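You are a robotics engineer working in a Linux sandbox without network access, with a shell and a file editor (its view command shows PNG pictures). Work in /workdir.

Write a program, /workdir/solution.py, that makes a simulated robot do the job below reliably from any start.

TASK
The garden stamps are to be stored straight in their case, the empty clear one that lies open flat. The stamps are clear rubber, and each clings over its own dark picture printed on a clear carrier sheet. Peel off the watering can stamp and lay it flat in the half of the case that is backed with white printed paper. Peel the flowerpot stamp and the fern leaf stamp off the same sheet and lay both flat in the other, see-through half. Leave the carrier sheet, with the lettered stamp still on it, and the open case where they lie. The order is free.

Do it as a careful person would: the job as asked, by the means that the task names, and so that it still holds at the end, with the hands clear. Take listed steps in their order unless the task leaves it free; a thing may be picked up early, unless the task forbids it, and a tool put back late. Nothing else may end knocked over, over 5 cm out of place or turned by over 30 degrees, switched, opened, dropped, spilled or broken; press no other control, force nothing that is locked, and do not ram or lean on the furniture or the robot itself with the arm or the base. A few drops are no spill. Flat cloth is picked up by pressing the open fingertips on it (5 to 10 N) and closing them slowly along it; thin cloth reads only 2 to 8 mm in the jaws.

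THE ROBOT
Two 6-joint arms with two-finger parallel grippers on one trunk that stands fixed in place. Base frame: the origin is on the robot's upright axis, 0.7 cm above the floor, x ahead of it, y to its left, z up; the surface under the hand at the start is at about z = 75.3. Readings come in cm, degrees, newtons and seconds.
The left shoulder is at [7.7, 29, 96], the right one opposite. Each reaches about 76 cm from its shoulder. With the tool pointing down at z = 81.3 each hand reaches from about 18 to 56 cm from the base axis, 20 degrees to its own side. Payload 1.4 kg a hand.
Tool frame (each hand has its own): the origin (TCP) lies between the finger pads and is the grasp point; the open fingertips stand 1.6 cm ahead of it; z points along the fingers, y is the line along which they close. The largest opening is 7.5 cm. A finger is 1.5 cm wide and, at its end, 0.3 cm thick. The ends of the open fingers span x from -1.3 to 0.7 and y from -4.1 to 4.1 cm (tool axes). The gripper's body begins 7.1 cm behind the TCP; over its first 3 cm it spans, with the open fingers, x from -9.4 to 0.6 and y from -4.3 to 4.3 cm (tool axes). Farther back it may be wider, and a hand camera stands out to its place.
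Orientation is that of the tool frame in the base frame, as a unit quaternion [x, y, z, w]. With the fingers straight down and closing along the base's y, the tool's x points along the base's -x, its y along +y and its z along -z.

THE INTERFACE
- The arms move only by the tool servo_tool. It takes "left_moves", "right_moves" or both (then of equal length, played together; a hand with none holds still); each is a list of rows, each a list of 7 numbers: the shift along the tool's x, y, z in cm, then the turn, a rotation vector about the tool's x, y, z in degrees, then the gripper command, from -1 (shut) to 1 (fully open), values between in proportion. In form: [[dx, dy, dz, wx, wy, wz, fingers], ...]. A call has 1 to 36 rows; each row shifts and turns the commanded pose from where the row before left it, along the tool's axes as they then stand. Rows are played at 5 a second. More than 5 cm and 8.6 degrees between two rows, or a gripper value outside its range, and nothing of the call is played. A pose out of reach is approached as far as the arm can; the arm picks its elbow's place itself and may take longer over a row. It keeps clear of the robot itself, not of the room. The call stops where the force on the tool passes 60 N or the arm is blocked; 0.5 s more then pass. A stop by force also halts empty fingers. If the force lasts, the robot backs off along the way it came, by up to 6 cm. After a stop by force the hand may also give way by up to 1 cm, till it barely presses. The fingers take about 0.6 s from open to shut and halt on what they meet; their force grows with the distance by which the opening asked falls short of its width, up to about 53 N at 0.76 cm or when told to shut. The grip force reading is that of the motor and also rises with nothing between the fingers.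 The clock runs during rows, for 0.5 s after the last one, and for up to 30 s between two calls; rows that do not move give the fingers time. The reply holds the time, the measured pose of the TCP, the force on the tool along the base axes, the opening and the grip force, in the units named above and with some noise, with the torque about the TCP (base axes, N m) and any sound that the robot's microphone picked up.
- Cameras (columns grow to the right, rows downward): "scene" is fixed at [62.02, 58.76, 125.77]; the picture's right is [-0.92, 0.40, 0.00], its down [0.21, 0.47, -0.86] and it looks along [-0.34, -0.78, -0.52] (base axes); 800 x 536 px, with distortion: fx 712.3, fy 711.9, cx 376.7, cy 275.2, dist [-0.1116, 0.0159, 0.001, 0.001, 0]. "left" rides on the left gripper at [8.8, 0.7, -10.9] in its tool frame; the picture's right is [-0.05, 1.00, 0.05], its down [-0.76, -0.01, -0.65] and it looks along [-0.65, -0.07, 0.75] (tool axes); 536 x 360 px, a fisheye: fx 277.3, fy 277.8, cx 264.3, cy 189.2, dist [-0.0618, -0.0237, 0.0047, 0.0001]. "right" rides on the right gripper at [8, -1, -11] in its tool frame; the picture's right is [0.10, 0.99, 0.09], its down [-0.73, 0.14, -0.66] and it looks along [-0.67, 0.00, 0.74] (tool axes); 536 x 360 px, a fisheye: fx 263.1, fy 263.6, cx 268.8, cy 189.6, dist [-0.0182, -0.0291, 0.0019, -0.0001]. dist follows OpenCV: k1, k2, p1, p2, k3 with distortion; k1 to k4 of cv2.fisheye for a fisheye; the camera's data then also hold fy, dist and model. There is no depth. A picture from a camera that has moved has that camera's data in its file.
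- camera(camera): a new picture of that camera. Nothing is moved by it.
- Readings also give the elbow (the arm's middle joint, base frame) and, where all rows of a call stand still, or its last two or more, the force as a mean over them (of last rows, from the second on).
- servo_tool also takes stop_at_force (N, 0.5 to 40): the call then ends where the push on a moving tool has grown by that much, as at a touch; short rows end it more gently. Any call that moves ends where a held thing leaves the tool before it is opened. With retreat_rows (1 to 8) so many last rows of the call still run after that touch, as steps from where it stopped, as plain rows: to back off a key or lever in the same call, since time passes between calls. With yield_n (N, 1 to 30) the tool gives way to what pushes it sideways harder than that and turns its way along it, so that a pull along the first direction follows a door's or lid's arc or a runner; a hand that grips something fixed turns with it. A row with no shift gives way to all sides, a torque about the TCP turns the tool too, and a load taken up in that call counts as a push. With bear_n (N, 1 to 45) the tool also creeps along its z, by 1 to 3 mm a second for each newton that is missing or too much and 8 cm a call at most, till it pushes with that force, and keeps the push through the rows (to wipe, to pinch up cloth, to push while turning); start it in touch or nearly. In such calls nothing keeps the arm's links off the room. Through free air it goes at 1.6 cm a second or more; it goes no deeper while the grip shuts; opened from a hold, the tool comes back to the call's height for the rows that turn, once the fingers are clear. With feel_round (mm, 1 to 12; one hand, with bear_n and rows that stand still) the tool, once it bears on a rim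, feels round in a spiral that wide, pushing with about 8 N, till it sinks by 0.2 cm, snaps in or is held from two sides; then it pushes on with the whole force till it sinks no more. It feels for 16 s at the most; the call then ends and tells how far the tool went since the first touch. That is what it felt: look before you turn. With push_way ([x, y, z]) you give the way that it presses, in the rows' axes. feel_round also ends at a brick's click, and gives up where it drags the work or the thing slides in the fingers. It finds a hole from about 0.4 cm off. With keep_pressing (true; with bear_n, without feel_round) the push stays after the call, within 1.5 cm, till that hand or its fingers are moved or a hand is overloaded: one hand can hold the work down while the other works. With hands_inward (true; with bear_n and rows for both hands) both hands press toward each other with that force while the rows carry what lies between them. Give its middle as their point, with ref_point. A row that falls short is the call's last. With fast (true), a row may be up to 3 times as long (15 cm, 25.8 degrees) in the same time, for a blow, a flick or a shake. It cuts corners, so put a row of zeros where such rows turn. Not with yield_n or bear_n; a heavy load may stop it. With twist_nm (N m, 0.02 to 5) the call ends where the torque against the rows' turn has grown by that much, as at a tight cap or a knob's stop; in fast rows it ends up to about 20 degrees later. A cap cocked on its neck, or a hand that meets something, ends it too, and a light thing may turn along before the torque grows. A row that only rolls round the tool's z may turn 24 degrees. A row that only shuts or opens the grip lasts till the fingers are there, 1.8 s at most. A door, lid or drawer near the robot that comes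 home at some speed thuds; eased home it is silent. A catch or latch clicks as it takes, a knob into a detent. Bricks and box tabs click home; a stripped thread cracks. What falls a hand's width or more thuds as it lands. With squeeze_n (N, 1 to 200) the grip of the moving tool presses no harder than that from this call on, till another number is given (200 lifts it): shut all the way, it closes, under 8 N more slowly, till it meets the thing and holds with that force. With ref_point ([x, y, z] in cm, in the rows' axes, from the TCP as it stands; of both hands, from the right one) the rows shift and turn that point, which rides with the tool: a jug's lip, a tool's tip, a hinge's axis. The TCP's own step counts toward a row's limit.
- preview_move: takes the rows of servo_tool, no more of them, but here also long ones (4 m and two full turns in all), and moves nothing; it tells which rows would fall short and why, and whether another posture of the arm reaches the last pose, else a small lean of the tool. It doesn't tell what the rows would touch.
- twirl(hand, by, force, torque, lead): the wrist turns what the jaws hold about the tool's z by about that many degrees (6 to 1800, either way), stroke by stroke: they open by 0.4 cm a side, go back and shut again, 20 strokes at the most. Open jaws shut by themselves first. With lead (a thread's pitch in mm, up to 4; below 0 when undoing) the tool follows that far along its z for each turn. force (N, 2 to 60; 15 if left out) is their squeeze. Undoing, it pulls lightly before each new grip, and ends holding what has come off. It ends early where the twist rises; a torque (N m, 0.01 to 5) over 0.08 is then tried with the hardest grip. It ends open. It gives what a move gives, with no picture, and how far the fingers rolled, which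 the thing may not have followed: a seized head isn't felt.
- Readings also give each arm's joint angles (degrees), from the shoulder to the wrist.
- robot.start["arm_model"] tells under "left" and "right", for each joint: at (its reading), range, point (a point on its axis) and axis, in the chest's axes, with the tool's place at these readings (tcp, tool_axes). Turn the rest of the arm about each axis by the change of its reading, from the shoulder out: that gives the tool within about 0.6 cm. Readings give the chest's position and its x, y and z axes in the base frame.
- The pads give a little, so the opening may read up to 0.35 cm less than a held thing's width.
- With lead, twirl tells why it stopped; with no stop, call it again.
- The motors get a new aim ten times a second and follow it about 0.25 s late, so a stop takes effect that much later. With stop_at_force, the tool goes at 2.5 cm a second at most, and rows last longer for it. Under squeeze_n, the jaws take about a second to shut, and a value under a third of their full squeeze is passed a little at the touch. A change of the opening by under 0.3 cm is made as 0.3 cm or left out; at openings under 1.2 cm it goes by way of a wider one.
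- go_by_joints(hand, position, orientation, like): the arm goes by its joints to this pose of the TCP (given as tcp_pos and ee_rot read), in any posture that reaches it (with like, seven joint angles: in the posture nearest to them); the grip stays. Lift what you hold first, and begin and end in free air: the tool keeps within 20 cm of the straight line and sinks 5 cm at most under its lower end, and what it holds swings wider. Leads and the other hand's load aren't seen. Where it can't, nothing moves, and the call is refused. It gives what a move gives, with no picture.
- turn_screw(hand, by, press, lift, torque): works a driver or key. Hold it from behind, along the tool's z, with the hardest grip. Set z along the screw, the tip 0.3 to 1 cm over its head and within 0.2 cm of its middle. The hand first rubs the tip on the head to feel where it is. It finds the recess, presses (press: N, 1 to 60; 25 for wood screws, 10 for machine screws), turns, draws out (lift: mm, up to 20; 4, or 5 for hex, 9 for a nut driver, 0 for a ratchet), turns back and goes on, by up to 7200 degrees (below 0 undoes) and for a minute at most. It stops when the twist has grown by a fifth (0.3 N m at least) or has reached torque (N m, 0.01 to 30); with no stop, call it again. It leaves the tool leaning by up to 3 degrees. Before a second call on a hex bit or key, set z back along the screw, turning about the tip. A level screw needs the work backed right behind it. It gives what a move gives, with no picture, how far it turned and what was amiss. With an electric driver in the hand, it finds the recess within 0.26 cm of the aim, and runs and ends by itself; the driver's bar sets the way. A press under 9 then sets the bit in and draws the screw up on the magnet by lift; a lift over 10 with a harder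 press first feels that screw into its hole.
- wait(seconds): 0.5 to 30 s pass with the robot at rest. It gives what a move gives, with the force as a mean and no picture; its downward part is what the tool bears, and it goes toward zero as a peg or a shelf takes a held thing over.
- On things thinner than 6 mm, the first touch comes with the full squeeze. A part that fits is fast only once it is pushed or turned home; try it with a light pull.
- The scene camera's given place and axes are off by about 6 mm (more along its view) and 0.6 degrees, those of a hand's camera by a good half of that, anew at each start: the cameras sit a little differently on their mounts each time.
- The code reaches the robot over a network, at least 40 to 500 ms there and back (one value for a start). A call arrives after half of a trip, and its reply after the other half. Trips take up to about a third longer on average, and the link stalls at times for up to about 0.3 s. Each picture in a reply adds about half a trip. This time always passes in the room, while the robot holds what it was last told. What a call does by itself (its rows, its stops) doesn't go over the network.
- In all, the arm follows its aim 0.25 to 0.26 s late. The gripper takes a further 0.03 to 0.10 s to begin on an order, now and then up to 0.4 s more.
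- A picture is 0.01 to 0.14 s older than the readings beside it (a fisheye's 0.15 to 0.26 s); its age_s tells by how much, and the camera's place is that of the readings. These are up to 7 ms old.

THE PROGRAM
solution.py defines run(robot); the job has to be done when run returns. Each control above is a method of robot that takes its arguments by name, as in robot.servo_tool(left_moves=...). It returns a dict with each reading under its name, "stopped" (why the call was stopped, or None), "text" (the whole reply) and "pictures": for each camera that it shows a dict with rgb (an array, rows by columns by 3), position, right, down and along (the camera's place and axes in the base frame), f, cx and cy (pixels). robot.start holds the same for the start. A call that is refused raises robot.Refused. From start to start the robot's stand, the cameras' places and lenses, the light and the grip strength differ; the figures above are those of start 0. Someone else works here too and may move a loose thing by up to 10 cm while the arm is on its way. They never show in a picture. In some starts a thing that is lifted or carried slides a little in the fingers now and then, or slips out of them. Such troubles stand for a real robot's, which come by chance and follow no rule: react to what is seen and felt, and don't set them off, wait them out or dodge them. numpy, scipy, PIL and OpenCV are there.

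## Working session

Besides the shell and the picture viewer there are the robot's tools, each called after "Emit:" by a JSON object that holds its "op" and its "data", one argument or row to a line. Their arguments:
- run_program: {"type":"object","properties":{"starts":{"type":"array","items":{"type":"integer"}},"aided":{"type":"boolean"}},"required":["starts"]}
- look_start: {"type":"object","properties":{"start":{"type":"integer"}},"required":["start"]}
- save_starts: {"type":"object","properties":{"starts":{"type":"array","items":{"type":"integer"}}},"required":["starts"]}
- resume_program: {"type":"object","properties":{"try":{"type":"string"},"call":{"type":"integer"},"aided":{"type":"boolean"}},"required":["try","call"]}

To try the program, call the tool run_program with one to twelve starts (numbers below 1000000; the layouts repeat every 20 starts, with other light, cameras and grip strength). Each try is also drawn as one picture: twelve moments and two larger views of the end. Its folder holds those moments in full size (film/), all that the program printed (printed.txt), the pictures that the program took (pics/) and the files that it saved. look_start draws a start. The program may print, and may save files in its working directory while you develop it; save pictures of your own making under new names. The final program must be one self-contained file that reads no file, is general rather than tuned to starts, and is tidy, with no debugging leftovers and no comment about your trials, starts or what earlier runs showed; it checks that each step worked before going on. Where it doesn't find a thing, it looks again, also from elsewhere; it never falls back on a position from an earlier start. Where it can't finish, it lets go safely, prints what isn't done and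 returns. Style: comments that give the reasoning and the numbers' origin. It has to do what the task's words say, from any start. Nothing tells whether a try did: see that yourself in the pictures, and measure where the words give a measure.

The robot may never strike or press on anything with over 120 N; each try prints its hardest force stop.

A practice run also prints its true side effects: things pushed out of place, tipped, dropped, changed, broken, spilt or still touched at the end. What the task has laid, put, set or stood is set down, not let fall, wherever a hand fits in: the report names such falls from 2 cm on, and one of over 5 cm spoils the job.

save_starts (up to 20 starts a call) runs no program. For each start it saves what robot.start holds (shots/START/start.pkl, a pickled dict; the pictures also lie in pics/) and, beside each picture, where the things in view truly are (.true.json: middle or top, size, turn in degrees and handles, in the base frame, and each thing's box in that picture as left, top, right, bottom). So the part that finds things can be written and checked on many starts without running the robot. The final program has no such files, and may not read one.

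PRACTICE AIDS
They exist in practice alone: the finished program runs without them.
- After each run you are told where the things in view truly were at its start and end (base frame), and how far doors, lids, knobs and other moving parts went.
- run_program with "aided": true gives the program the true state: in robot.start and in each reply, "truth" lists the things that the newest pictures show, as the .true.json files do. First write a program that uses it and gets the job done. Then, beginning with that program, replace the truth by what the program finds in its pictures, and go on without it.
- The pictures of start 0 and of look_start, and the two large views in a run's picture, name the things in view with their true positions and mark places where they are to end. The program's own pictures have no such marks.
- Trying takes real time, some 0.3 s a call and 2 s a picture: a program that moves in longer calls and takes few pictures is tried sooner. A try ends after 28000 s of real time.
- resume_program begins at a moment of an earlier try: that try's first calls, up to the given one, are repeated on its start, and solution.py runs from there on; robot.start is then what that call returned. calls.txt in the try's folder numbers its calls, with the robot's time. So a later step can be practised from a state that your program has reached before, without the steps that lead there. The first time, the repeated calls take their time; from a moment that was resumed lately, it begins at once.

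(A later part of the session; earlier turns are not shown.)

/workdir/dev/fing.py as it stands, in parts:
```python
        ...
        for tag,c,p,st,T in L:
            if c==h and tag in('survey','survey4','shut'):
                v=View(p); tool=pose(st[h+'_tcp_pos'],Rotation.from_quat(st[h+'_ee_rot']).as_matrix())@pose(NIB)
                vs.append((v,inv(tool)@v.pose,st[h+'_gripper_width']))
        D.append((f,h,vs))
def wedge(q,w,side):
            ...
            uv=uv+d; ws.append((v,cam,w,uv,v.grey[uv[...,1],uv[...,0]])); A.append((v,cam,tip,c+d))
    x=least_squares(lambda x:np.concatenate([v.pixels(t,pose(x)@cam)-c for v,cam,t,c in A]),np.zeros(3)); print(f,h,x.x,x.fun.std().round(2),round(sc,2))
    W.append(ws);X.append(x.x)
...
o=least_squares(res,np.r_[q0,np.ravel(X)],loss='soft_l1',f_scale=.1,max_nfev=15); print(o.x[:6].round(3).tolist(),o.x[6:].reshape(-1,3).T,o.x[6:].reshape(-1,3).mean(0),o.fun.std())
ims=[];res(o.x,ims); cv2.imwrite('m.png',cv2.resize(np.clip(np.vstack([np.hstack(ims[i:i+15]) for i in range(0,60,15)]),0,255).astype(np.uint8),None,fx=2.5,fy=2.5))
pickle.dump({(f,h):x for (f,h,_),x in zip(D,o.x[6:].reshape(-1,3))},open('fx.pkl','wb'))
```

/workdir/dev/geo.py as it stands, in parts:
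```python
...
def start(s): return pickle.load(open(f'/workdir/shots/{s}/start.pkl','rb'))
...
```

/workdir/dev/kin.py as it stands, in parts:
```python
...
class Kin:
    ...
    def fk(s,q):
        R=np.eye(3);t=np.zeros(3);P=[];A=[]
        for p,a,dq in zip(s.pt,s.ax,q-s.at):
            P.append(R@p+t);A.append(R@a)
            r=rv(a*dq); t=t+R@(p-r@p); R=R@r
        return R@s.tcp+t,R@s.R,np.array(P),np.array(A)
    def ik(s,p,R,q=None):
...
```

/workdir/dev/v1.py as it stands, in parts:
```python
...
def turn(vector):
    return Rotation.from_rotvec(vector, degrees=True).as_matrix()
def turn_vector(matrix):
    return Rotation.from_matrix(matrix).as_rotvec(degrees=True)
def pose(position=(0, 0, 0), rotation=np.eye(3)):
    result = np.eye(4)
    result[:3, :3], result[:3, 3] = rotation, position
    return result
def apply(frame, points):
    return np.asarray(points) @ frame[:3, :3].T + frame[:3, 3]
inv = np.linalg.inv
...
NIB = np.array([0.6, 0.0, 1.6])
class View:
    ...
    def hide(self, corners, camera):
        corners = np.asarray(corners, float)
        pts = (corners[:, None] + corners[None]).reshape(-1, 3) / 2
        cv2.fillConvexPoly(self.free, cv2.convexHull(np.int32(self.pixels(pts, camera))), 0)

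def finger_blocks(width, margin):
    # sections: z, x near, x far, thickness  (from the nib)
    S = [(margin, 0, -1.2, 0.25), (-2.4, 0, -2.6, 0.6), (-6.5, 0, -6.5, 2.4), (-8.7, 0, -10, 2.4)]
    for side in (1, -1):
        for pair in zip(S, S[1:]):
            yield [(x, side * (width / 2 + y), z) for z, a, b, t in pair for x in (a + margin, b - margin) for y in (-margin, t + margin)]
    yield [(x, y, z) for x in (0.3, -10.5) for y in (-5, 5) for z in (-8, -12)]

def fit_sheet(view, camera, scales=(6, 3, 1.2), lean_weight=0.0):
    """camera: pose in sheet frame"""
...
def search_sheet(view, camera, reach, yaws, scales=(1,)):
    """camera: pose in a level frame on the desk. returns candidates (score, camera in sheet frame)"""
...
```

View /workdir/dev/m.png

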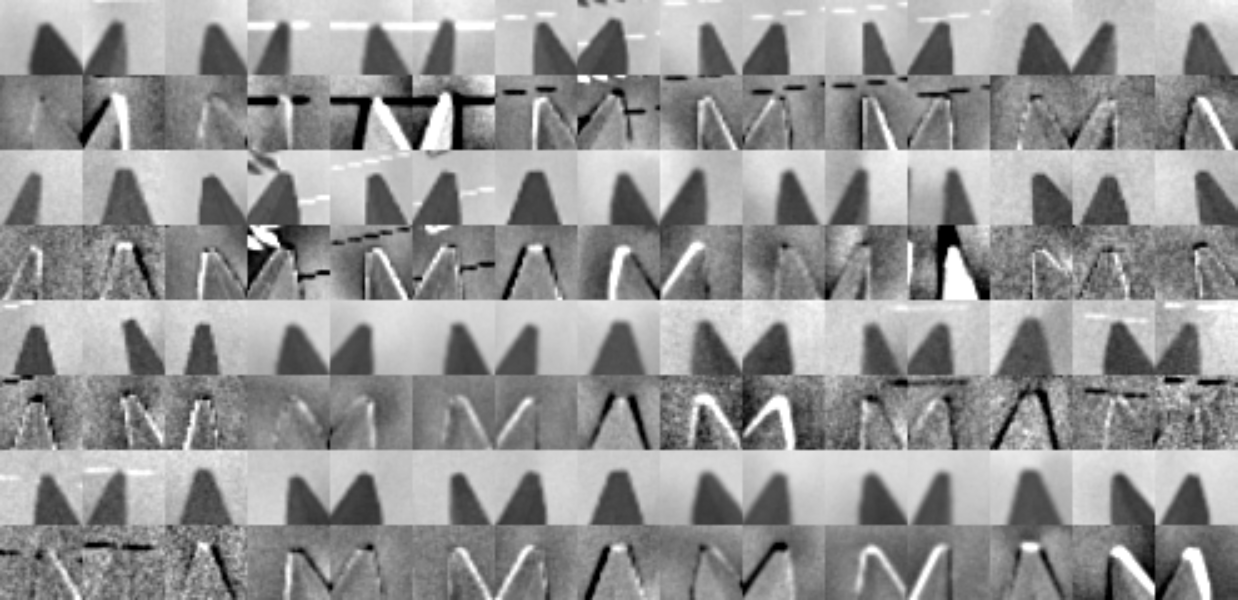

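```bash
cd /workdir/dev; python3 - <<'E'
s=open('fing.py').read()
s=s.replace("""            if c==h and tag in('survey','survey4','shut'):
                v=View(p); tool=pose(st[h+'_tcp_pos'],Rotation.from_quat(st[h+'_ee_rot']).as_matrix())@pose(NIB)
                vs.append((v,inv(tool)@v.pose,st[h+'_gripper_width']))
""","""            if c==h and tag in('survey','survey4'):
                vs.append((View(p),mount(L,h),st[h+'_gripper_width']))
""").replace("D=[]","""def mount(L,h):
    M=np.median([inv(pose(st[h+'_tcp_pos'],Rotation.from_quat(st[h+'_ee_rot']).as_matrix())@pose(NIB))@View(p).pose for tag,c,p,st,T in L if c==h],0)
    return pose(M[:3,3],Rotation.from_matrix(M[:3,:3]).as_matrix())
D=[]""").replace("{(f,h):x for (f,h,_),x","{(f,h):pose(x)@_[0][1] for (f,h,_),x").replace("i+15]) for i in range(0,60,15)","i+16]) for i in range(0,48,16)").replace("round(sc,2))","round(sc,2),[w for _,_,w in vs])")
open('fing.py','w').write(s)
E
python3 fing.py
cat > t1.py <<'E'
from v1 import *
import pickle,glob,time
np.set_printoptions(precision=2,suppress=True,linewidth=200)
FX=pickle.load(open('fx.pkl','rb')); SH='watering can stamp sheet'; out=[]
for f in sorted(glob.glob('../runs/004_*/log.pkl')):
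    for tag,h,p,st,T in pickle.load(open(f,'rb')):
        t0=time.time(); v=View(p); M=FX[f,h]
        for b in finger_blocks(st[h+'_gripper_width'],0.25): v.hide(b,M)
        S=pose(T[SH]['centre'],turn([0,0,T[SH]['yaw']])); cam=inv(S)@v.pose
        sc,c=search_sheet(v,cam,4,(-4,0,4),(.9,1,1.1))[0]
        c,m,C=fit_sheet(v,c)
        nib=c@inv(M); rd=inv(S)@pose(st[h+'_tcp_pos'],Rotation.from_quat(st[h+'_ee_rot']).as_matrix())@pose(NIB)
        out.append((f,h,tag,nib,rd,m,st))
        if '28' in f or '15' in f: print(f[12:20],h[0],tag.ljust(8),'%.2f %.2f'%(sc,m),'nib',nib[:3,3],'d',nib[:3,3]-rd[:3,3],'rot',turn_vector(nib[:3,:3]@rd[:3,:3].T),'sd',np.sqrt(np.diag(C))[2:5] if C is not None else None,'%.1fs'%(time.time()-t0))
pickle.dump(out,open('t1.pkl','wb'))
for tag in('touch-8','touch0','touch12','press','touch25','touch35','touch40'):
    print(tag,np.array([o[3][2,3] for o in out if o[2]==tag]),np.array([o[5] for o in out if o[2]==tag]))
E
python3 t1.py
```

```text
../runs/004_start11/log.pkl right [-0.33 -0.31  0.86] 0.51 0.9 [7.49, 3.99]
../runs/004_start11/log.pkl left [ 0.08 -0.03 -0.33] 0.85 0.98 [7.49, 3.99]
../runs/004_start15/log.pkl right [0.26 0.07 0.05] 0.32 0.95 [7.49, 3.99]
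../runs/004_start15/log.pkl left [-0.51 -0.18  0.89] 0.69 0.95 [7.49, 3.99]
../runs/004_start19/log.pkl right [ 0.49  0.04 -0.47] 0.39 0.92 [7.51, 4.0]
../runs/004_start19/log.pkl left [ 0.26 -0.05 -0.17] 0.42 0.94 [7.51, 4.0]
../runs/004_start25/log.pkl right [-0.51  0.47  0.39] 0.38 0.95 [7.5, 3.99]
../runs/004_start25/log.pkl left [-0.61  0.15  0.31] 0.66 0.96 [7.5, 3.99]
../runs/004_start28/log.pkl right [ 0.31  0.01 -0.17] 0.16 0.93 [7.5, 3.99]
../runs/004_start28/log.pkl left [ 0.05 -0.23  0.54] 0.21 0.98 [7.5, 3.99]
../runs/004_start5/log.pkl right [-0.47  0.11  0.73] 0.51 0.95 [7.49, 4.0]
../runs/004_start5/log.pkl left [ 0.16 -0.07  0.33] 0.48 0.97 [7.49, 4.0]
[-1.077, 0.303, -3.335, 0.686, 0.035, 0.061] [[-0.2   0.24  0.44 -0.36  0.68  0.39 -0.3  -0.43  0.43  0.21 -0.3   0.31]
 [-0.33 -0.02  0.04 -0.17  0.03 -0.06  0.47  0.18 -0.   -0.23  0.07 -0.06]
 [ 0.72 -0.56 -0.19  0.72 -0.7  -0.31  0.12  0.12 -0.26  0.37  0.58  0.17]] [ 0.09 -0.01  0.07] 0.07734773488605629
start15/ r survey   0.91 0.94 nib [1.58 0.27 5.88] d [-0.13  0.28  0.1 ] rot [ 1.92 -1.98 -2.15] sd [0.01 0.13 0.16] 0.1s
start15/ r survey4  0.91 0.94 nib [1.64 0.25 5.8 ] d [-0.05  0.27  0.07] rot [ 1.78 -2.06 -2.53] sd [0.01 0.13 0.16] 0.1s
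start15/ r touch-8  0.85 0.94 nib [4.04 0.58 0.54] d [ 0.4   0.53 -0.47] rot [ 1.65 -1.48 -2.35] sd [0.   0.07 0.1 ] 0.2s
start15/ r touch0   0.89 0.93 nib [3.61 0.32 1.13] d [-0.12  0.42  0.15] rot [ 1.9  -2.01 -2.11] sd [0.   0.07 0.09] 0.1s
start15/ r shut     0.91 0.93 nib [ 3.16 -0.04  4.15] d [-0.11  0.23  0.24] rot [ 2.29 -1.93 -2.08] sd [0.01 0.09 0.11] 0.1s
start15/ r touch12  0.89 0.88 nib [4.01 0.36 1.34] d [-0.18  0.4   0.31] rot [ 2.34 -1.8  -1.8 ] sd [0.01 0.07 0.09] 0.1s
start15/ r press    0.87 0.84 nib [4.12 0.38 0.19] d [-0.16  0.42  0.28] rot [ 2.29 -1.72 -1.85] sd [0.01 0.07 0.09] 0.2s
start15/ r touch35  0.66 0.53 nib [4.21 0.16 1.46] d [-0.4   0.42  0.6 ] rot [ 2.12 -0.54  1.19] sd [0.01 0.2  0.21] 0.2s
start15/ l survey   0.81 0.96 nib [-0.77  4.8   6.52] d [-0.92  1.27 -0.27] rot [ 4.05  1.06 -6.82] sd [0.02 0.11 0.16] 0.1s
start15/ l survey4  0.80 0.96 nib [-0.95  4.88  6.47] d [-1.14  1.33 -0.25] rot [ 4.24  1.34 -6.85] sd [0.02 0.11 0.15] 0.1s
start15/ l touch-8  0.76 0.95 nib [0.25 5.22 2.35] d [-0.77  1.83 -0.4 ] rot [ 4.3   1.25 -6.4 ] sd [0.01 0.07 0.12] 0.1s
start15/ l touch0   0.70 0.94 nib [1.22 4.55 2.26] d [-0.08  1.04 -0.32] rot [ 5.1   1.37 -6.19] sd [0.01 0.07 0.11] 0.1s
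start15/ l shut     0.62 0.95 nib [0.88 5.04 5.05] d [ 0.36  1.26 -0.52] rot [ 6.29  1.42 -5.19] sd [0.01 0.08 0.12] 0.1s
start15/ l touch12  0.51 0.92 nib [1.9  4.46 2.37] d [ 0.22  1.06 -0.46] rot [ 6.37  1.25 -5.37] sd [0.01 0.07 0.11] 0.1s
start15/ l press    0.49 0.91 nib [2.08 4.59 1.16] d [ 0.2   1.05 -0.45] rot [ 6.23  1.4  -5.31] sd [0.01 0.07 0.11] 0.1s
start15/ l touch35  0.43 0.10 nib [8.28 7.92 2.04] d [ 5.92  4.32 -0.76] rot [-1.43  0.51 -3.53] sd [0.04 0.41 0.53] 0.2s
start28/ r survey   0.90 0.96 nib [ 1.3  -2.42  4.98] d [-0.72 -2.28 -0.61] rot [-3.22  4.25  1.14] sd [0.01 0.14 0.18] 0.1s
start28/ r survey4  0.90 0.96 nib [ 1.24 -2.48  4.35] d [-0.64 -2.25 -0.66] rot [-3.14  4.41  1.26] sd [0.01 0.13 0.16] 0.1s
start28/ r touch-8  0.87 0.95 nib [ 1.78 -2.27  0.79] d [-1.37 -2.49 -0.63] rot [-3.01  4.53  1.33] sd [0.01 0.09 0.12] 0.2s
start28/ r touch0   0.90 0.95 nib [ 2.93 -1.69  0.67] d [-0.35 -1.93 -0.65] rot [-3.4   4.24  1.9 ] sd [0.   0.07 0.09] 0.1s
start28/ r shut     0.94 0.95 nib [ 2.91 -2.06  3.52] d [ 0.27 -1.95 -0.97] rot [-3.87  3.77  1.93] sd [0.01 0.09 0.11] 0.1s
start28/ r touch12  0.92 0.92 nib [ 3.72 -1.55  0.59] d [ 0.18 -1.73 -0.89] rot [-3.91  3.93  2.22] sd [0.   0.07 0.09] 0.1s
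start28/ r press    0.92 0.92 nib [ 3.83 -1.57  0.08] d [ 0.12 -1.74 -0.86] rot [-3.96  3.96  2.24] sd [0.   0.07 0.08] 0.2s
start28/ r touch35  0.43 0.21 nib [3.79 9.72 1.93] d [-0.46  9.8   0.34] rot [ 0.38 -0.6  -0.67] sd [0.05 0.44 0.64] 0.1s
start28/ l survey   0.92 0.97 nib [1.57 0.01 5.75] d [ 0.07  0.2  -0.07] rot [ 0.55 -0.6  -1.72] sd [0.01 0.1  0.12] 0.1s
start28/ l survey4  0.92 0.97 nib [ 1.69 -0.01  5.62] d [ 0.02  0.27 -0.13] rot [ 0.63 -0.53 -1.79] sd [0.01 0.09 0.11] 0.1s
start28/ l touch-8  0.88 0.96 nib [3.55 0.05 0.85] d [-0.04  0.11 -0.16] rot [ 0.52 -0.65 -1.92] sd [0.   0.06 0.07] 0.1s
start28/ l touch0   0.88 0.95 nib [ 3.71 -0.01  0.79] d [-0.1   0.13 -0.12] rot [ 0.7  -0.38 -2.01] sd [0.   0.05 0.07] 0.1s
start28/ l shut     0.87 0.96 nib [3.2  0.33 3.81] d [-0.03  0.33 -0.19] rot [ 1.15 -0.32 -1.8 ] sd [0.01 0.07 0.09] 0.1s
start28/ l touch12  0.90 0.93 nib [ 4.09 -0.18  0.95] d [-0.15  0.14 -0.1 ] rot [ 1.1  -0.41 -2.02] sd [0.   0.06 0.07] 0.1s
start28/ l press    0.91 0.90 nib [ 4.23 -0.11  0.03] d [-0.13  0.17 -0.09] rot [ 1.11 -0.34 -2.02] sd [0.   0.06 0.07] 0.1s
start28/ l touch35  0.74 0.64 nib [4.43 0.08 0.83] d [-0.2   0.21 -0.07] rot [ 1.94 -0.32 -1.67] sd [0.01 0.08 0.11] 0.1s
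touch-8 [0.54 2.35 0.7  1.91 0.79 0.85 0.49 1.79] [0.94 0.95 0.97 0.95 0.95 0.96 0.96 0.96]
touch0 [1.13 2.26 0.49 1.7  0.67 0.79 0.36 1.96] [0.93 0.94 0.96 0.95 0.95 0.95 0.95 0.94]
touch12 [2.12 0.83 1.34 2.37 0.27 1.15 0.49 1.9  0.59 0.95 0.56 2.21] [0.91 0.96 0.88 0.92 0.93 0.95 0.95 0.92 0.92 0.93 0.94 0.89]
press [1.53 0.07 0.19 1.16 0.06 0.29 0.05 1.09 0.08 0.03 0.06 1.11] [0.89 0.95 0.84 0.91 0.93 0.93 0.95 0.9  0.92 0.9  0.93 0.86]
touch25 [3.76 2.22 1.97 2.49] [0.88 0.94 0.91 0.94]
touch35 [1.46 2.04 0.55 3.46 1.93 0.83 0.56 3.81] [0.53 0.1  0.77 0.29 0.21 0.64 0.66 0.2 ]
touch40 [3.76 2.02 2.03 2.55] [0.78 0.87 0.8  0.87]
```

View /workdir/dev/m.png

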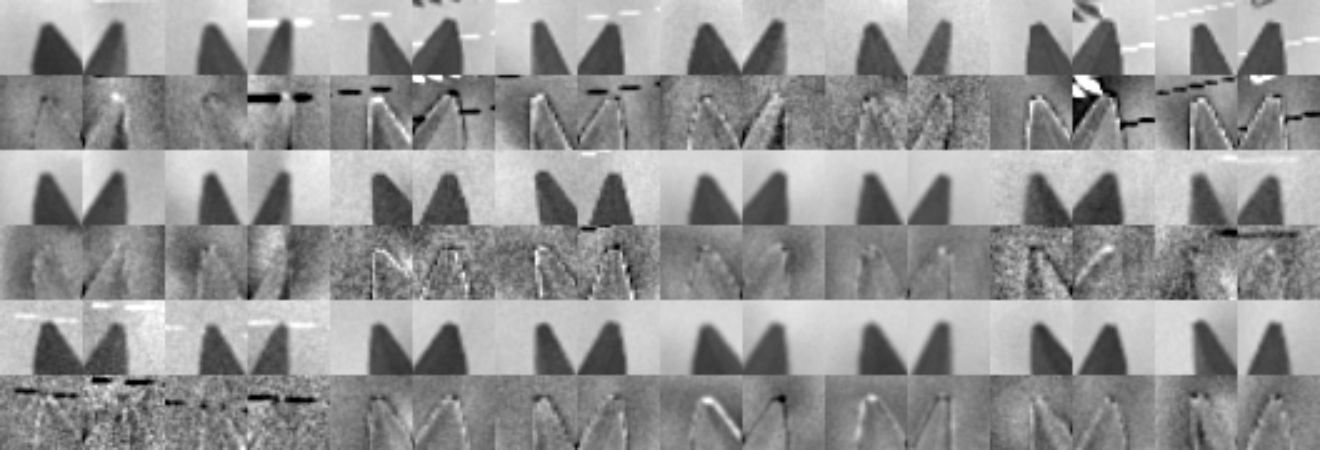

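```bash
cd /workdir; cut -c1-110 runs/004_start28/say.txt | head -12; cut -c1-110 runs/004_start15/say.txt | sed -n '18,24p'; cd dev; python3 - <<'E'
import pickle
for o in pickle.load(open('t1.pkl','rb')):
    if ('28' in o[0] or '15' in o[0]) and o[2] in('survey','touch-8','touch0','touch35'): print(o[0][12:20],o[1],o[2],o[6][o[1]+'_joint angles'])
    if '28' in o[0] and o[2]=='touch-8' and o[1]=='left': print(o[6]['text'][-200:])
E
```

```text
  1 t2.1  l p[32.1  27.87 92.56] e[ 0.1  -0.13  0.56] w[ 0.11 -0.69 -0.34] F[0.1, 1.0, 2.7] M[-0.01, 0.07, -0.
  2 t4.9  r p[46.84  0.98 82.97] e[ 0.34 -0.12  0.27] w[0.32 0.13 0.26] F[-10.1, -8.5, -0.9] M[0.05, -0.03, 0.
  4 t6.9  r p[46.71  0.9  82.39] e[ 0.21 -0.2  -0.31] w[0.22 0.24 0.13] F[0.4, 1.2, -0.4] M[0.0, 0.0, 0.05] g3
  6 t9.6  r p[47.25  1.16 82.68] e[-4.25  0.06  2.98] w[  0.25 -16.38   0.21] F[-1.3, 0.1, -0.5] M[0.04, 0.03,
  7 t13.2 touch r p[48.01  1.37 78.79] e[-3.49  0.27  3.29] w[  0.21 -16.26  -0.25] F[-1.7, 0.7, 1.2] M[0.04, 
  9 t14.8  r p[46.97  0.92 81.84] e[-4.53 -0.18  2.14] w[ -0.33 -15.57   0.25] F[7.5, 5.2, 0.1] M[-0.04, 0.04,
 10 t16.4  r p[46.82  1.02 81.7 ] e[-4.68 -0.08  2.  ] w[ -0.34 -15.06   0.11] F[8.7, 7.3, -0.1] M[-0.03, 0.09
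 11 t20.1 touch r p[47.91  1.39 78.72] e[-3.59  0.29  3.22] w[  0.23 -15.98  -0.11] F[-5.3, -3.5, 0.5] M[0.01,
 13 t21.7  r p[47.06  1.02 81.82] e[-4.44 -0.08  2.12] w[  0.   -15.63   0.11] F[10.4, 8.0, -1.3] M[0.03, -0.0
 14 t23.3  r p[46.94  1.04 81.89] e[-4.56 -0.06  2.19] w[ -0.23 -15.41  -0.02] F[4.0, 4.0, 0.6] M[-0.01, 0.06,
 16 t27.3 touch r p[47.8   1.33 78.87] e[-3.7   0.23  3.37] w[  0.25 -16.24  -0.2 ] F[-4.3, -1.9, 1.7] M[-0.01
 18 t29.8 press r p[47.98  1.33 78.33] e[-3.52  0.23  3.83] w[  0.23 -16.24   0.02] F[-6.1, -3.8, 3.0] M[-0.07
 26 t35.0  r p[ 26.4  -28.    88.95] e[-5.6   0.   -3.05] w[ -0.34 -14.01  -0.11] F[-1.0, -1.1, -1.3] M[0.03, 
 27 t38.0  l p[46.94 -1.55 84.66] e[-1.76  3.55  1.46] w[-0.78  0.71 -0.3 ] F[-3.8, 4.3, 0.2] M[-0.09, -0.05, 
 29 t39.4  l p[46.97 -1.53 84.59] e[-1.73  3.57  1.39] w[-0.34  0.6  -0.03] F[-1.1, 1.4, 0.0] M[0.01, -0.01, 0
 31 t41.2  l p[46.62 -1.41 83.87] e[-7.08  3.69  3.67] w[  0.34 -16.26  -0.02] F[-0.7, 0.4, -1.5] M[0.03, 0.09
 32 t44.6 touch l p[47.82 -1.64 80.63] e[-5.88  3.46  4.63] w[ -0.1  -17.06   0.24] F[-1.2, 0.3, 1.0] M[0.03, 
 34 t45.6  l p[46.97 -1.34 83.62] e[-6.73  3.76  3.42] w[  0.34 -16.83  -0.14] F[2.8, -1.9, -2.1] M[0.01, -0.0
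 35 t47.0  l p[46.75 -1.31 83.42] e[-6.95  3.79  3.22] w[  0.23 -15.98  -0.11] F[5.7, -4.9, 0.2] M[-0.02, 0.01
start15/ right survey [29.5, 57.8, 0.0, 50.3, 62.8, 94.7, 28.9]
start15/ right touch-8 [28.0, 79.6, 0.0, 18.5, 76.7, 92.9, 28.0]
start15/ right touch0 [29.0, 62.0, 0.0, 53.4, 52.8, 96.3, 28.4]
start15/ right touch35 [35.5, 42.0, 0.0, 104.9, -9.2, 115.8, 25.3]
start15/ left survey [36.3, 72.4, 0.0, 19.6, 79.9, 94.8, 35.7]
start15/ left touch-8 [36.0, 79.6, 0.0, 14.3, 78.7, 95.3, 35.8]
start15/ left touch0 [37.3, 61.3, 0.0, 51.1, 53.9, 99.8, 36.3]
start15/ left touch35 [44.9, 42.5, 0.0, 100.0, -4.7, 124.0, 31.8]
start28/ right survey [36.2, 65.9, 0.0, 36.4, 69.5, 95.6, 35.5]
start28/ right touch-8 [35.4, 81.1, 0.0, 15.4, 76.7, 94.5, 35.5]
start28/ right touch0 [37.0, 63.3, 0.0, 51.2, 52.5, 99.4, 36.0]
start28/ right touch35 [44.5, 44.6, 0.0, 100.4, -6.5, 123.2, 31.9]
start28/ left survey [34.7, 58.3, 0.0, 50.6, 62.3, 95.3, 34.1]
start28/ left touch-8 [32.7, 79.4, 0.0, 20.2, 75.6, 93.3, 32.4]
.4]
right_elbow: [-0.72, -31.19, 120.89]
left joints allow a turn about the tool's z of: [0.0, -80.0]
chest position: [0.02, -0.0, 96.0]
chest axes: [[1.0, 0.0, 0.0], [0.0, 1.0, 0.0], [0.0, 0.0, 1.0]]
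start28/ left touch0 [33.9, 63.7, 0.0, 51.3, 53.9, 97.3, 33.3]
start28/ left touch35 [41.4, 43.9, 0.0, 101.9, -5.8, 119.7, 30.5]
```

```bash
cd /workdir/dev
cat > t2.py <<'E'
from v1 import *
from kin import Kin
import pickle
np.set_printoptions(precision=2,suppress=True,linewidth=200)
O=pickle.load(open('t1.pkl','rb')); d=pickle.load(open('../shots/0/start.pkl','rb'))
for f in sorted({o[0] for o in O}):
    for h in('right','left'):
        K=Kin(d,h); S=[o for o in O if o[0]==f and o[1]==h and o[5]>.8]
        rd=[pose(o[6][h+'_tcp_pos'],Rotation.from_quat(o[6][h+'_ee_rot']).as_matrix()) for o in S]
        Q=[K.ik(r[:3,3],r[:3,:3],np.array(o[6][h+'_joint angles'])[[0,1,3,4,5,6]])[0] for o,r in zip(S,rd)]
        fkerr=max(np.linalg.norm(K.fk(np.array(o[6][h+'_joint angles'])[[0,1,3,4,5,6]])[0]-r[:3,3]) for o,r in zip(S,rd))
        Sh=rd[0]@pose(NIB)@inv(S[0][4])
        def res(x):
            r=[]
            for o,q in zip(S,Q):
                A=pose(*K.fk(q+x[:6])[:2])@pose(NIB); B=Sh@pose([0,0,0],turn([0,0,x[6]]))@o[3]
                r.append(np.r_[A[:3,3]-B[:3,3],.3*turn_vector(A[:3,:3]@B[:3,:3].T)])
            return np.r_[np.ravel(r),x[:6]*.02,x[6]*.3]
        o=least_squares(res,np.zeros(7)); R=o.fun[:-7].reshape(-1,6)
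        print(f[12:19],h[0],len(S),'fk %.2f'%fkerr,o.x,'rms',np.sqrt((R**2).mean(0))/[1,1,1,.3,.3,.3])
E
python3 t2.py
```

```text
start11 r 6 fk 0.08 [ 0.88 -0.49  0.97 -1.11  2.36 -1.4   0.03] rms [0.04 0.04 0.05 0.11 0.2  0.03]
start11 l 7 fk 0.07 [ 0.03  1.11 -1.68  1.81  1.31  0.35  0.09] rms [0.15 0.09 0.17 0.27 0.47 0.04]
start15 r 7 fk 0.08 [ 0.07 -2.33  4.4  -3.98 -0.35  2.44 -0.02] rms [0.16 0.14 0.23 0.21 0.33 0.14]
start15 l 7 fk 0.07 [ 0.24  3.1  -5.29  5.3   1.54 -6.65 -0.12] rms [0.21 0.25 0.11 0.1  0.18 0.22]
start19 r 6 fk 0.09 [ 0.52 -0.88  1.99 -1.42  2.28  3.2  -0.01] rms [0.16 0.09 0.06 0.32 0.51 0.1 ]
start19 l 7 fk 0.07 [ 0.54 -0.43  1.13 -0.82  2.19  3.52 -0.12] rms [0.05 0.06 0.12 0.14 0.14 0.09]
start25 r 7 fk 0.06 [-0.19 -1.17  2.4  -2.2  -0.57 -0.02 -0.09] rms [0.11 0.09 0.04 0.13 0.23 0.15]
start25 l 7 fk 0.07 [ 1.88  0.24 -0.13 -0.33  4.91 -1.93  0.2 ] rms [0.07 0.12 0.07 0.14 0.18 0.24]
start28 r 7 fk 0.10 [-1.5   4.14 -6.6   7.53 -0.26 -3.   -0.26] rms [0.13 0.11 0.11 0.25 0.24 0.52]
start28 l 7 fk 0.09 [ 0.19 -0.29  0.87 -0.72  0.5  -1.85  0.06] rms [0.06 0.07 0.04 0.06 0.14 0.21]
start5/ r 7 fk 0.08 [-0.27 -1.33  2.66 -2.41 -0.84  0.31 -0.11] rms [0.11 0.09 0.06 0.14 0.29 0.19]
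start5/ l 7 fk 0.08 [ 1.83  0.85 -1.23  0.59  4.52 -2.42  0.11] rms [0.08 0.15 0.15 0.24 0.28 0.21]
```

```bash
cd /workdir/dev; python3 - <<'E'
s=open('t2.py').read()
i=s.index("        def res(x)")
s=s[:i]+'''        def res(x,jw):
            r=[]
            for o,q in zip(S,Q):
                A=pose(*K.fk(q+x[7:])[:2])@pose(NIB)@pose(x[:3],turn(x[3:6])); B=Sh@pose([0,0,0],turn([0,0,x[6]]))@o[3]
                r.append(np.r_[A[:3,3]-B[:3,3],.3*turn_vector(A[:3,:3]@B[:3,:3].T)])
            return np.r_[np.ravel(r),x[:6]*.02,x[6]*.3,x[7:]*jw]
        for jw in(10,.1):
            o=least_squares(res,np.zeros(13),args=(jw,)); R=o.fun[:-13].reshape(-1,6)
            print(f[12:19],h[0],o.x[:6].round(1),o.x[7:].round(1) if jw<1 else '','rms',np.sqrt((R**2).mean(0))/[1,1,1,.3,.3,.3])
'''
open('t2.py','w').write(s)
E
python3 t2.py
```

```text
start11 r [-0.1 -0.   0.   1.5 -1.9 -2.1]  rms [0.04 0.06 0.07 0.1  0.19 0.03]
start11 r [-0.6 -0.5 -0.1  1.4 -2.  -1.4] [ 0.7  0.1  0.3 -0.1  0.1 -0.1] rms [0.03 0.05 0.05 0.09 0.19 0.04]
start11 l [ 0.1  0.5  0.2 -1.9  0.6 -0.1]  rms [0.15 0.07 0.17 0.21 0.38 0.17]
start11 l [-0.1  0.5  0.3 -1.7  0.3 -0.3] [ 0.2  0.3 -0.5  0.7  0.1  0. ] rms [0.13 0.06 0.17 0.21 0.38 0.13]
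start15 r [ 0.   0.4 -0.1 -1.4 -1.7  2.7]  rms [0.17 0.11 0.25 0.06 0.19 0.17]
start15 r [-1.1 -0.7 -0.1 -1.2 -2.2  3.9] [ 1.6 -0.4  1.4 -0.4 -0.1  0.2] rms [0.12 0.08 0.18 0.23 0.19 0.19]
start15 l [ 0.5  1.2  0.3 -3.   1.7  7.3]  rms [0.52 0.23 0.1  0.11 0.12 0.23]
start15 l [ 1.3  1.4  1.9 -3.3  2.4  7.4] [ 0.  -1.1 -2.   2.2  0.1 -0.3] rms [0.16 0.2  0.07 0.11 0.11 0.29]
start19 r [-0.  -0.   0.2  1.3 -1.9  2.8]  rms [0.05 0.07 0.07 0.13 0.16 0.08]
start19 r [-0.4 -0.5  0.1  1.4 -2.   3.4] [ 0.7  0.1  0.1 -0.1  0.1  0.1] rms [0.05 0.06 0.05 0.09 0.16 0.08]
start19 l [-0.1 -0.1  0.1 -1.6 -1.4 -3. ]  rms [0.09 0.11 0.13 0.09 0.15 0.09]
start19 l [-0.5 -0.1  0.2 -1.3 -1.8 -3.3] [ 0.3 -0.5  1.1  0.   0.1  0.1] rms [0.04 0.06 0.12 0.1  0.15 0.06]
start25 r [ 0.  -0.   0.  -1.  -0.7  0.3]  rms [0.05 0.08 0.04 0.07 0.16 0.11]
start25 r [-0.4 -0.2  0.1 -1.  -1.1  0.7] [ 0.4 -0.2  0.5  0.  -0.1  0. ] rms [0.02 0.07 0.03 0.05 0.16 0.1 ]
start25 l [-0.  -0.  -0.  -3.  -3.4  3.5]  rms [0.08 0.13 0.13 0.22 0.08 0.21]
start25 l [-0.8  0.8 -0.  -3.  -3.6  2.2] [ 1.3  0.6 -0.6  0.5  0.2 -0.1] rms [0.07 0.11 0.05 0.09 0.09 0.18]
start28 r [ 0.6 -2.1  0.7  2.8  4.1 -2.6]  rms [0.44 0.28 0.11 0.18 0.24 0.95]
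start28 r [ 0.5 -1.5  1.4  1.3  2.6 -2.3] [-0.2  1.  -3.7  4.7  0.3 -0.1] rms [0.16 0.12 0.07 0.12 0.21 0.77]
start28 l [ 0.1  0.2  0.1 -0.3 -0.4  2. ]  rms [0.08 0.07 0.04 0.05 0.13 0.19]
start28 l [-0.4  0.  -0.2  0.2 -1.3  1.7] [ 0.1  0.3  0.3  0.5 -0.  -0.1] rms [0.05 0.07 0.04 0.05 0.14 0.13]
start5/ r [ 0.1  0.   0.  -1.3 -0.7  0.7]  rms [0.04 0.07 0.05 0.08 0.24 0.15]
start5/ r [-0.3 -0.1  0.  -1.4 -1.   1.1] [ 0.4 -0.2  0.5  0.1 -0.   0. ] rms [0.02 0.06 0.05 0.06 0.24 0.14]
start5/ l [ 0.1 -0.   0.1 -3.2 -2.6  3.9]  rms [0.08 0.18 0.24 0.37 0.28 0.23]
start5/ l [-1.   1.3  0.3 -3.4 -2.7  2.1] [ 2.   0.4 -0.7  0.6  0.2 -0.1] rms [0.08 0.15 0.15 0.22 0.27 0.2 ]
```

```bash
cd /workdir/dev; cat > h1.py <<'E'

DOWN = np.diag([-1.0, 1.0, -1.0])
def stance(yaw, lean, roll=0):
    return turn([0, 0, yaw]) @ turn([roll, 0, 0]) @ turn([0, -lean, 0]) @ DOWN

def finger_shift(view, mount, width):
    def silhouette(shift, side, pixels):
        wedge = [(x, side * (width / 2 + y), z) for z, xs, ys in ((0, (0, -1.08), (0.035, 0.3)), (-2.4, (0.06, -3.3), (0.035, 0.69))) for x in xs for y in ys]
        corners = view.pixels(wedge, pose(shift) @ mount)
        hull = corners[cv2.convexHull(np.float32(corners), returnPoints=False)[:, 0]]
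        sides = np.roll(hull, -1, axis=0) - hull
        normals = sides[:, ::-1] * [1, -1] / np.linalg.norm(sides, axis=1)[:, None]
        outside = (pixels @ normals.T - (hull * normals).sum(axis=1)).max(axis=-1)
        return cv2.GaussianBlur(np.clip(0.5 - outside, 0, 1), (0, 0), 0.9)
    tips = np.array([[0, width / 2, 0], [0, -width / 2, 0]])
    seen, patches = view.pixels(tips, mount), []
    for side, tip in zip((1, -1), seen):
        u, v = np.int32(tip.round())
        pixels = np.dstack(np.meshgrid(np.arange(u - 16, u + 17), np.arange(v - 8, v + 22)))
        score = cv2.matchTemplate(view.grey[v - 33:v + 47, u - 41:u + 42], np.float32(-silhouette(np.zeros(3), side, pixels)), cv2.TM_CCOEFF_NORMED)
        offset = np.array(cv2.minMaxLoc(score)[3]) - 25
        tip += offset
        patches.append((side, pixels + offset))
    def misfit(shift):
        errors = []
        for side, pixels in patches:
            grey = view.grey[pixels[..., 1], pixels[..., 0]].ravel()
            inside = silhouette(shift, side, pixels).ravel()
            terms = np.c_[inside, 1 - inside, (1 - inside)[:, None] * (pixels - pixels.mean(axis=(0, 1))).reshape(-1, 2)]
            levels = np.linalg.lstsq(terms, grey, rcond=None)[0]
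            errors.append((terms @ levels - grey) / max(levels[1] - levels[0], 1))
        return np.concatenate(errors)
    rough = least_squares(lambda s: (view.pixels(tips, pose(s) @ mount) - seen).ravel(), np.zeros(3)).x
    fit = least_squares(misfit, rough, loss='soft_l1', f_scale=0.1, max_nfev=20)
    return fit.x, float(fit.fun.std())

class Arm:
    JOINTS = [0, 1, 3, 4, 5, 6]
    def __init__(self, start, side):
        model = start['arm_model'][side]
        chest = pose(start['chest position'], np.array(start['chest axes']).T)
        self.zero = np.array(model['at'])[self.JOINTS]
        self.low, self.high = np.array(model['range'])[self.JOINTS].T
        self.points = apply(chest, model['point'])[self.JOINTS]
        self.axes = np.array(model['axis'])[self.JOINTS] @ chest[:3, :3].T
        self.nib = chest @ pose(model['tcp'], np.array(model['tool_axes']).T) @ pose(NIB)
    def forward(self, angles):
        frame, points, axes = np.eye(4), [], []
        for point, axis, rotation in zip(self.points, self.axes, turn(self.axes * (angles - self.zero)[:, None])):
            points.append(apply(frame, point)); axes.append(frame[:3, :3] @ axis)
            frame = frame @ pose(point - rotation @ point, rotation)
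        nib = frame @ self.nib
        return nib, np.vstack([np.cross(axes, nib[:3, 3] - points).T, np.transpose(axes)])
    def solve(self, target):
        angles = np.array([30.0, 50, 70, 40, 90, 0])
        weight = np.array([1, 1, 1, 20, 20, 20])
        for _ in range(30):
            nib, jacobian = self.forward(angles)
            error = weight * np.r_[target[:3, 3] - nib[:3, 3], np.radians(turn_vector(target[:3, :3] @ nib[:3, :3].T))]
            if np.linalg.norm(error) < 0.005:
                return angles
            j = jacobian * weight[:, None]
            step = np.degrees(np.linalg.solve(j.T @ j + 0.2 * np.eye(6), j.T @ error))
            angles = np.clip(angles + step * min(1, 25 / abs(step).max()), self.low, self.high)
        return None
    def reaches(self, target, elbow=30):
        q = self.solve(target)
        return q is not None and q[2] > elbow and (q > self.low + 3).all() and (q < self.high - 3).all()

import pickle
LOG = []
_f = open('say.txt', 'w')
np.set_printoptions(precision=2, suppress=True, linewidth=220)
def say(*a): print(*a, file=_f, flush=True)
TRUTH = {}
NCALL = [0]
def note(r):
    NCALL[0] += 1
    for t in r.get('truth') or []: TRUTH[t['name']] = t
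    return r
def tr(*names):
    N = {'sheet': 'watering can stamp sheet', 'pot': 'flowerpot stamp', 'fern': 'fern stamp', 'can': 'watering can stamp', 'ty': 'thank-you stamp'}
    say('       ', *[f"{n} {TRUTH[N[n]]['centre']} y{TRUTH[N[n]].get('yaw')} t{TRUTH[N[n]].get('tilt')} {TRUTH[N[n]].get('foot_top_z')};" for n in names if N[n] in TRUTH])
def angles_of(R):
    a = Rotation.from_matrix(R @ DOWN).as_euler('ZXY', degrees=True); return np.array([a[0], -a[2], a[1]]).round(1)

class Hand:
    def __init__(self, robot, side):
        self.robot, self.side = robot, side
        self.arm = Arm(robot.start, side)
        self.take(robot.start)
        self.aim = self.read.copy()
        self.mount = inv(self.read) @ View(robot.start['pictures'][side]).pose
        self.given_mount = self.mount.copy()
        self.opening = 7.5
        self.shift, self.twist = np.zeros(3), np.eye(3)
    def take(self, reply):
        s = self.side; self.reply = reply
        self.read = pose(reply[s + '_tcp_pos'], Rotation.from_quat(reply[s + '_ee_rot']).as_matrix()) @ pose(NIB)
        self.width = reply[s + '_gripper_width']
    @property
    def nib(self):
        return pose(self.read[:3, 3] + self.shift, self.read[:3, :3] @ self.twist)
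    def as_read(self, target):
        return pose(target[:3, 3] - self.shift, target[:3, :3] @ self.twist.T)
    def send(self, aim=None, opening=None, step=2.5, degrees=6, rest=0, tag='', **options):
        aim = self.aim if aim is None else aim
        if opening is not None: self.opening = opening
        grip = float(np.clip(self.opening / 3.75 - 1, -1, 1))
        way, swing = aim[:3, 3] - self.aim[:3, 3], turn_vector(self.aim[:3, :3].T @ aim[:3, :3])
        n = int(np.clip(np.ceil(max(np.linalg.norm(way) / step, np.linalg.norm(swing) / degrees)), 1, 36 - rest))
        path = [pose(self.aim[:3, 3] + way * i / n, self.aim[:3, :3] @ turn(swing * i / n)) @ pose(-NIB) for i in range(n + 1)]
        steps = [inv(a) @ b for a, b in zip(path, path[1:])]
        rows = [[*s[:3, 3].tolist(), *turn_vector(s[:3, :3]).tolist(), grip] for s in steps] + [[0] * 6 + [grip]] * rest
        if not self.arm.reaches(aim, 20): say('UNREACHABLE')
        r = note(self.robot.servo_tool(**{self.side + '_moves': rows}, **options))
        self.aim = aim.copy(); self.take(r); s = self.side
        rel = inv(self.sheet) @ self.nib
        say(f"{NCALL[0]:3d} {s[0]} {tag} {rel[:3,3]}{angles_of(rel[:3,:3])} e{self.read[:3,3]-aim[:3,3]} F{r[s+'_force']} g{self.width},{r[s+'_grip_force']}", r['stopped'] or '', r.get('sound', ''))
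        LOG.append(('move', s, tag, aim, {k: v for k, v in r.items() if k != 'pictures'}))
        return r
    def go(self, target, **k): return self.send(self.as_read(target), **k)
    def nudge(self, way=(0, 0, 0), swing=(0, 0, 0), **k):
        return self.send(pose(self.aim[:3, 3] + way, turn(swing) @ self.aim[:3, :3]), **k)
    def view(self):
        p = note(self.robot.camera(camera=self.side))['pictures'][self.side]
        v = View(p)
        self.read = v.pose @ inv(self.given_mount)
        for b in finger_blocks(self.width, 0.25): v.hide(b, self.mount)
        LOG.append(('pic', self.side, p, self.mount, self.width, dict(TRUTH)))
        return v
    def sight(self, calibrate=False, search=False):
        v = self.view()
        if calibrate:
            x, e = finger_shift(v, self.mount, self.width); say('calib', x, round(e, 3)); self.mount = pose(x) @ self.mount
        cam = inv(self.sheet) @ self.nib @ self.mount
        if search or calibrate: cam = search_sheet(v, cam, 5, (-6, 0, 6), (.9, 1, 1.1))[0][1]
        cam, m, C = fit_sheet(v, cam)
        nib = self.sheet @ cam @ inv(self.mount); rel = inv(self.sheet) @ nib
        say(f"{NCALL[0]:3d} {self.side[0]} SEE {m:.2f} {rel[:3,3]}{angles_of(rel[:3,:3])} change", nib[:3, 3] - self.nib[:3, 3], turn_vector(nib[:3, :3] @ self.nib[:3, :3].T))
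        if m > 0.7: self.shift, self.twist = nib[:3, 3] - self.read[:3, 3], self.read[:3, :3].T @ nib[:3, :3]
    def land(self, target, press=1.0):
        for _ in range(14):
            e = target[:3, 3] - self.nib[:3, 3]
            w = turn_vector(target[:3, :3] @ self.nib[:3, :3].T)
            if e[2] > -0.25: break
            self.nudge([0.8 * e[0], 0.8 * e[1], -np.clip(-e[2] / 2.5, 0.3, 1.2)], 0.5 * w, step=0.5, tag='down')
            if self.read[2, 3] - self.aim[2, 3] > 1.8: break
        self.nudge([0, 0, -0.25 - press], step=0.3, tag='press')
def begin(robot):
    note(robot.start); NCALL[0] = 0
    t = TRUTH['watering can stamp sheet']; Hand.sheet = pose(t['centre'], turn([0, 0, t['yaw']]))
    return Hand(robot, 'left'), Hand(robot, 'right'), Hand.sheet
def end(): pickle.dump(LOG, open('log.pkl', 'wb'))
E
cd ..; cat dev/v1.py dev/h1.py > solution.py; cat >> solution.py <<'E'
def run(robot):
    L,R,S=begin(robot)
    L.go(pose([32,28,92],stance(0,0)))
    R.go(S@pose([3,-1,6],stance(0,14)),rest=2); R.sight(calibrate=True)
    T=S@pose([-2.6,-5.8,0],stance(0,5))
    R.go(pose([0,0,3])@T,opening=4.4,rest=2); R.sight()
    R.land(T); R.sight()
    R.send(opening=0,rest=4,squeeze_n=15,tag='close'); R.sight(); tr('sheet','pot')
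    for i in range(7):
        R.nudge([0,0,.7],step=.3,tag='up'); R.view(); tr('sheet','pot')
    note(robot.camera(camera='scene'))
    end()
E
```

```text
(no output)
```

Emit:
{"op": "run_program", "data": {
  "starts": [8],
  "aided": true
}}

```text
start 8: the program ran to its end; ended at 37 s after 31 calls; force stops 0; side effects: stamp pot is still touched; picture: runs/005_start8/film.png
truly, at the start (base frame, cm): watering can stamp middle [44.1, 6.1, 75.8], turned 1.0 degrees; garden stamp case cover tray top [26.4, 7.8, 75.8], turned -89.0 degrees; flowerpot stamp middle [42.4, -4.7, 75.8], turned 1.0 degrees; garden stamp case base tray top [26.6, -7.1, 75.8], turned -89.0 degrees; fern stamp middle [46.6, -3.3, 75.8], turned 1.0 degrees; garden stamp case lid middle [26.4, 8.4, 75.7], turned to 90.0 degrees (shut 0.0, open 90.0); garden stamp case sleeve middle [26.4, 7.9, 75.5], turned to -0.0 degrees (shut 0.0, open 5.0); garden stamp case middle [26.6, -7.3, 75.8], turned -89.0 degrees; garden stamp case spine middle [26.5, 0.4, 75.6], turned to 90.0 degrees (shut 0.0, open 90.0); thank-you stamp middle [44.5, 1.7, 75.8], turned 1.0 degrees; watering can stamp sheet middle [44.5, 1.1, 75.7], turned 1.0 degrees; tea stamp case spine middle [62.6, -24.7, 76.8], turned to -0.0 degrees (shut 0.0, open 90.0); tea stamp case sleeve middle [62.7, -31.4, 77.5], turned to -0.0 degrees (shut 0.0, open 5.0); tea stamp case lid middle [62.7, -31.8, 77.3], turned to -0.0 degrees (shut 0.0, open 90.0); cardstock sheet middle [49.1, 26.2, 75.5], its own corners [[40.3, 32.9, 75.5], [39.8, 20.2, 75.5], [57.9, 19.5, 75.5], [58.4, 32.1, 75.5]], 100% lying open; tea stamp case middle [62.7, -31.5, 76.4], turned -89.0 degrees
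truly, at the end (base frame, cm): watering can stamp middle [43.8, 5.9, 75.9], turned 1.0 degrees; garden stamp case cover tray top [26.4, 7.8, 75.8], turned -89.0 degrees; flowerpot stamp middle [41.9, -4.8, 79.2], turned 2.0 degrees; garden stamp case base tray top [26.6, -7.1, 75.8], turned -89.0 degrees; fern stamp middle [46.3, -3.5, 75.9], turned 1.0 degrees; watering can stamp sheet middle [44.2, 0.9, 75.7], turned 1.0 degrees; thank-you stamp middle [44.2, 1.5, 75.9], turned 1.0 degrees; garden stamp case middle [26.6, -7.3, 75.8], turned -89.0 degrees; garden stamp case spine middle [26.5, 0.4, 75.6], turned to 90.0 degrees (shut 0.0, open 90.0); garden stamp case sleeve middle [26.4, 7.9, 75.5], turned to -0.0 degrees (shut 0.0, open 5.0); desk mat middle [61.5, 1.1, 75.6], turned -89.0 degrees; garden stamp case lid middle [26.4, 8.4, 75.7], turned to 90.0 degrees (shut 0.0, open 90.0); cardstock sheet middle [49.1, 26.2, 75.5], its own corners [[40.3, 32.9, 75.5], [39.8, 20.2, 75.5], [57.9, 19.5, 75.5], [58.4, 32.1, 75.5]], 100% lying open; moth stamp middle [66.9, -5.2, 75.9], turned -91.0 degrees; cardstock sheet middle [49.4, 41.7, 75.5], its own corners [[40.1, 47.6, 75.5], [40.7, 34.9, 75.5], [58.8, 35.8, 75.5], [58.2, 48.4, 75.5]], 100% lying open; tea stamp case spine middle [62.6, -24.7, 76.8], turned to -0.0 degrees (shut 0.0, open 90.0)
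truly, parts that move: garden stamp case lid turns from 0 (shut) to 90 (open) degrees: 90 at the start, 90 to 90 on the way, 90 at the end; garden stamp case sleeve turns from 0 (shut) to 5 (open) degrees: -0 at the start, -0 to -0 on the way, -0 at the end; garden stamp case spine turns from 0 (shut) to 90 (open) degrees: 90 at the start, 90 to 90 on the way, 90 at the end; tea stamp case spine turns from 0 (shut) to 90 (open) degrees: -0 at the start, -0 to -0 on the way, -0 at the end; tea stamp case sleeve turns from 0 (shut) to 5 (open) degrees: -0 at the start, -0 to -0 on the way, -0 at the end; tea stamp case lid turns from 0 (shut) to 90 (open) degrees: -0 at the start, -0 to -0 on the way, -0 at the end
```

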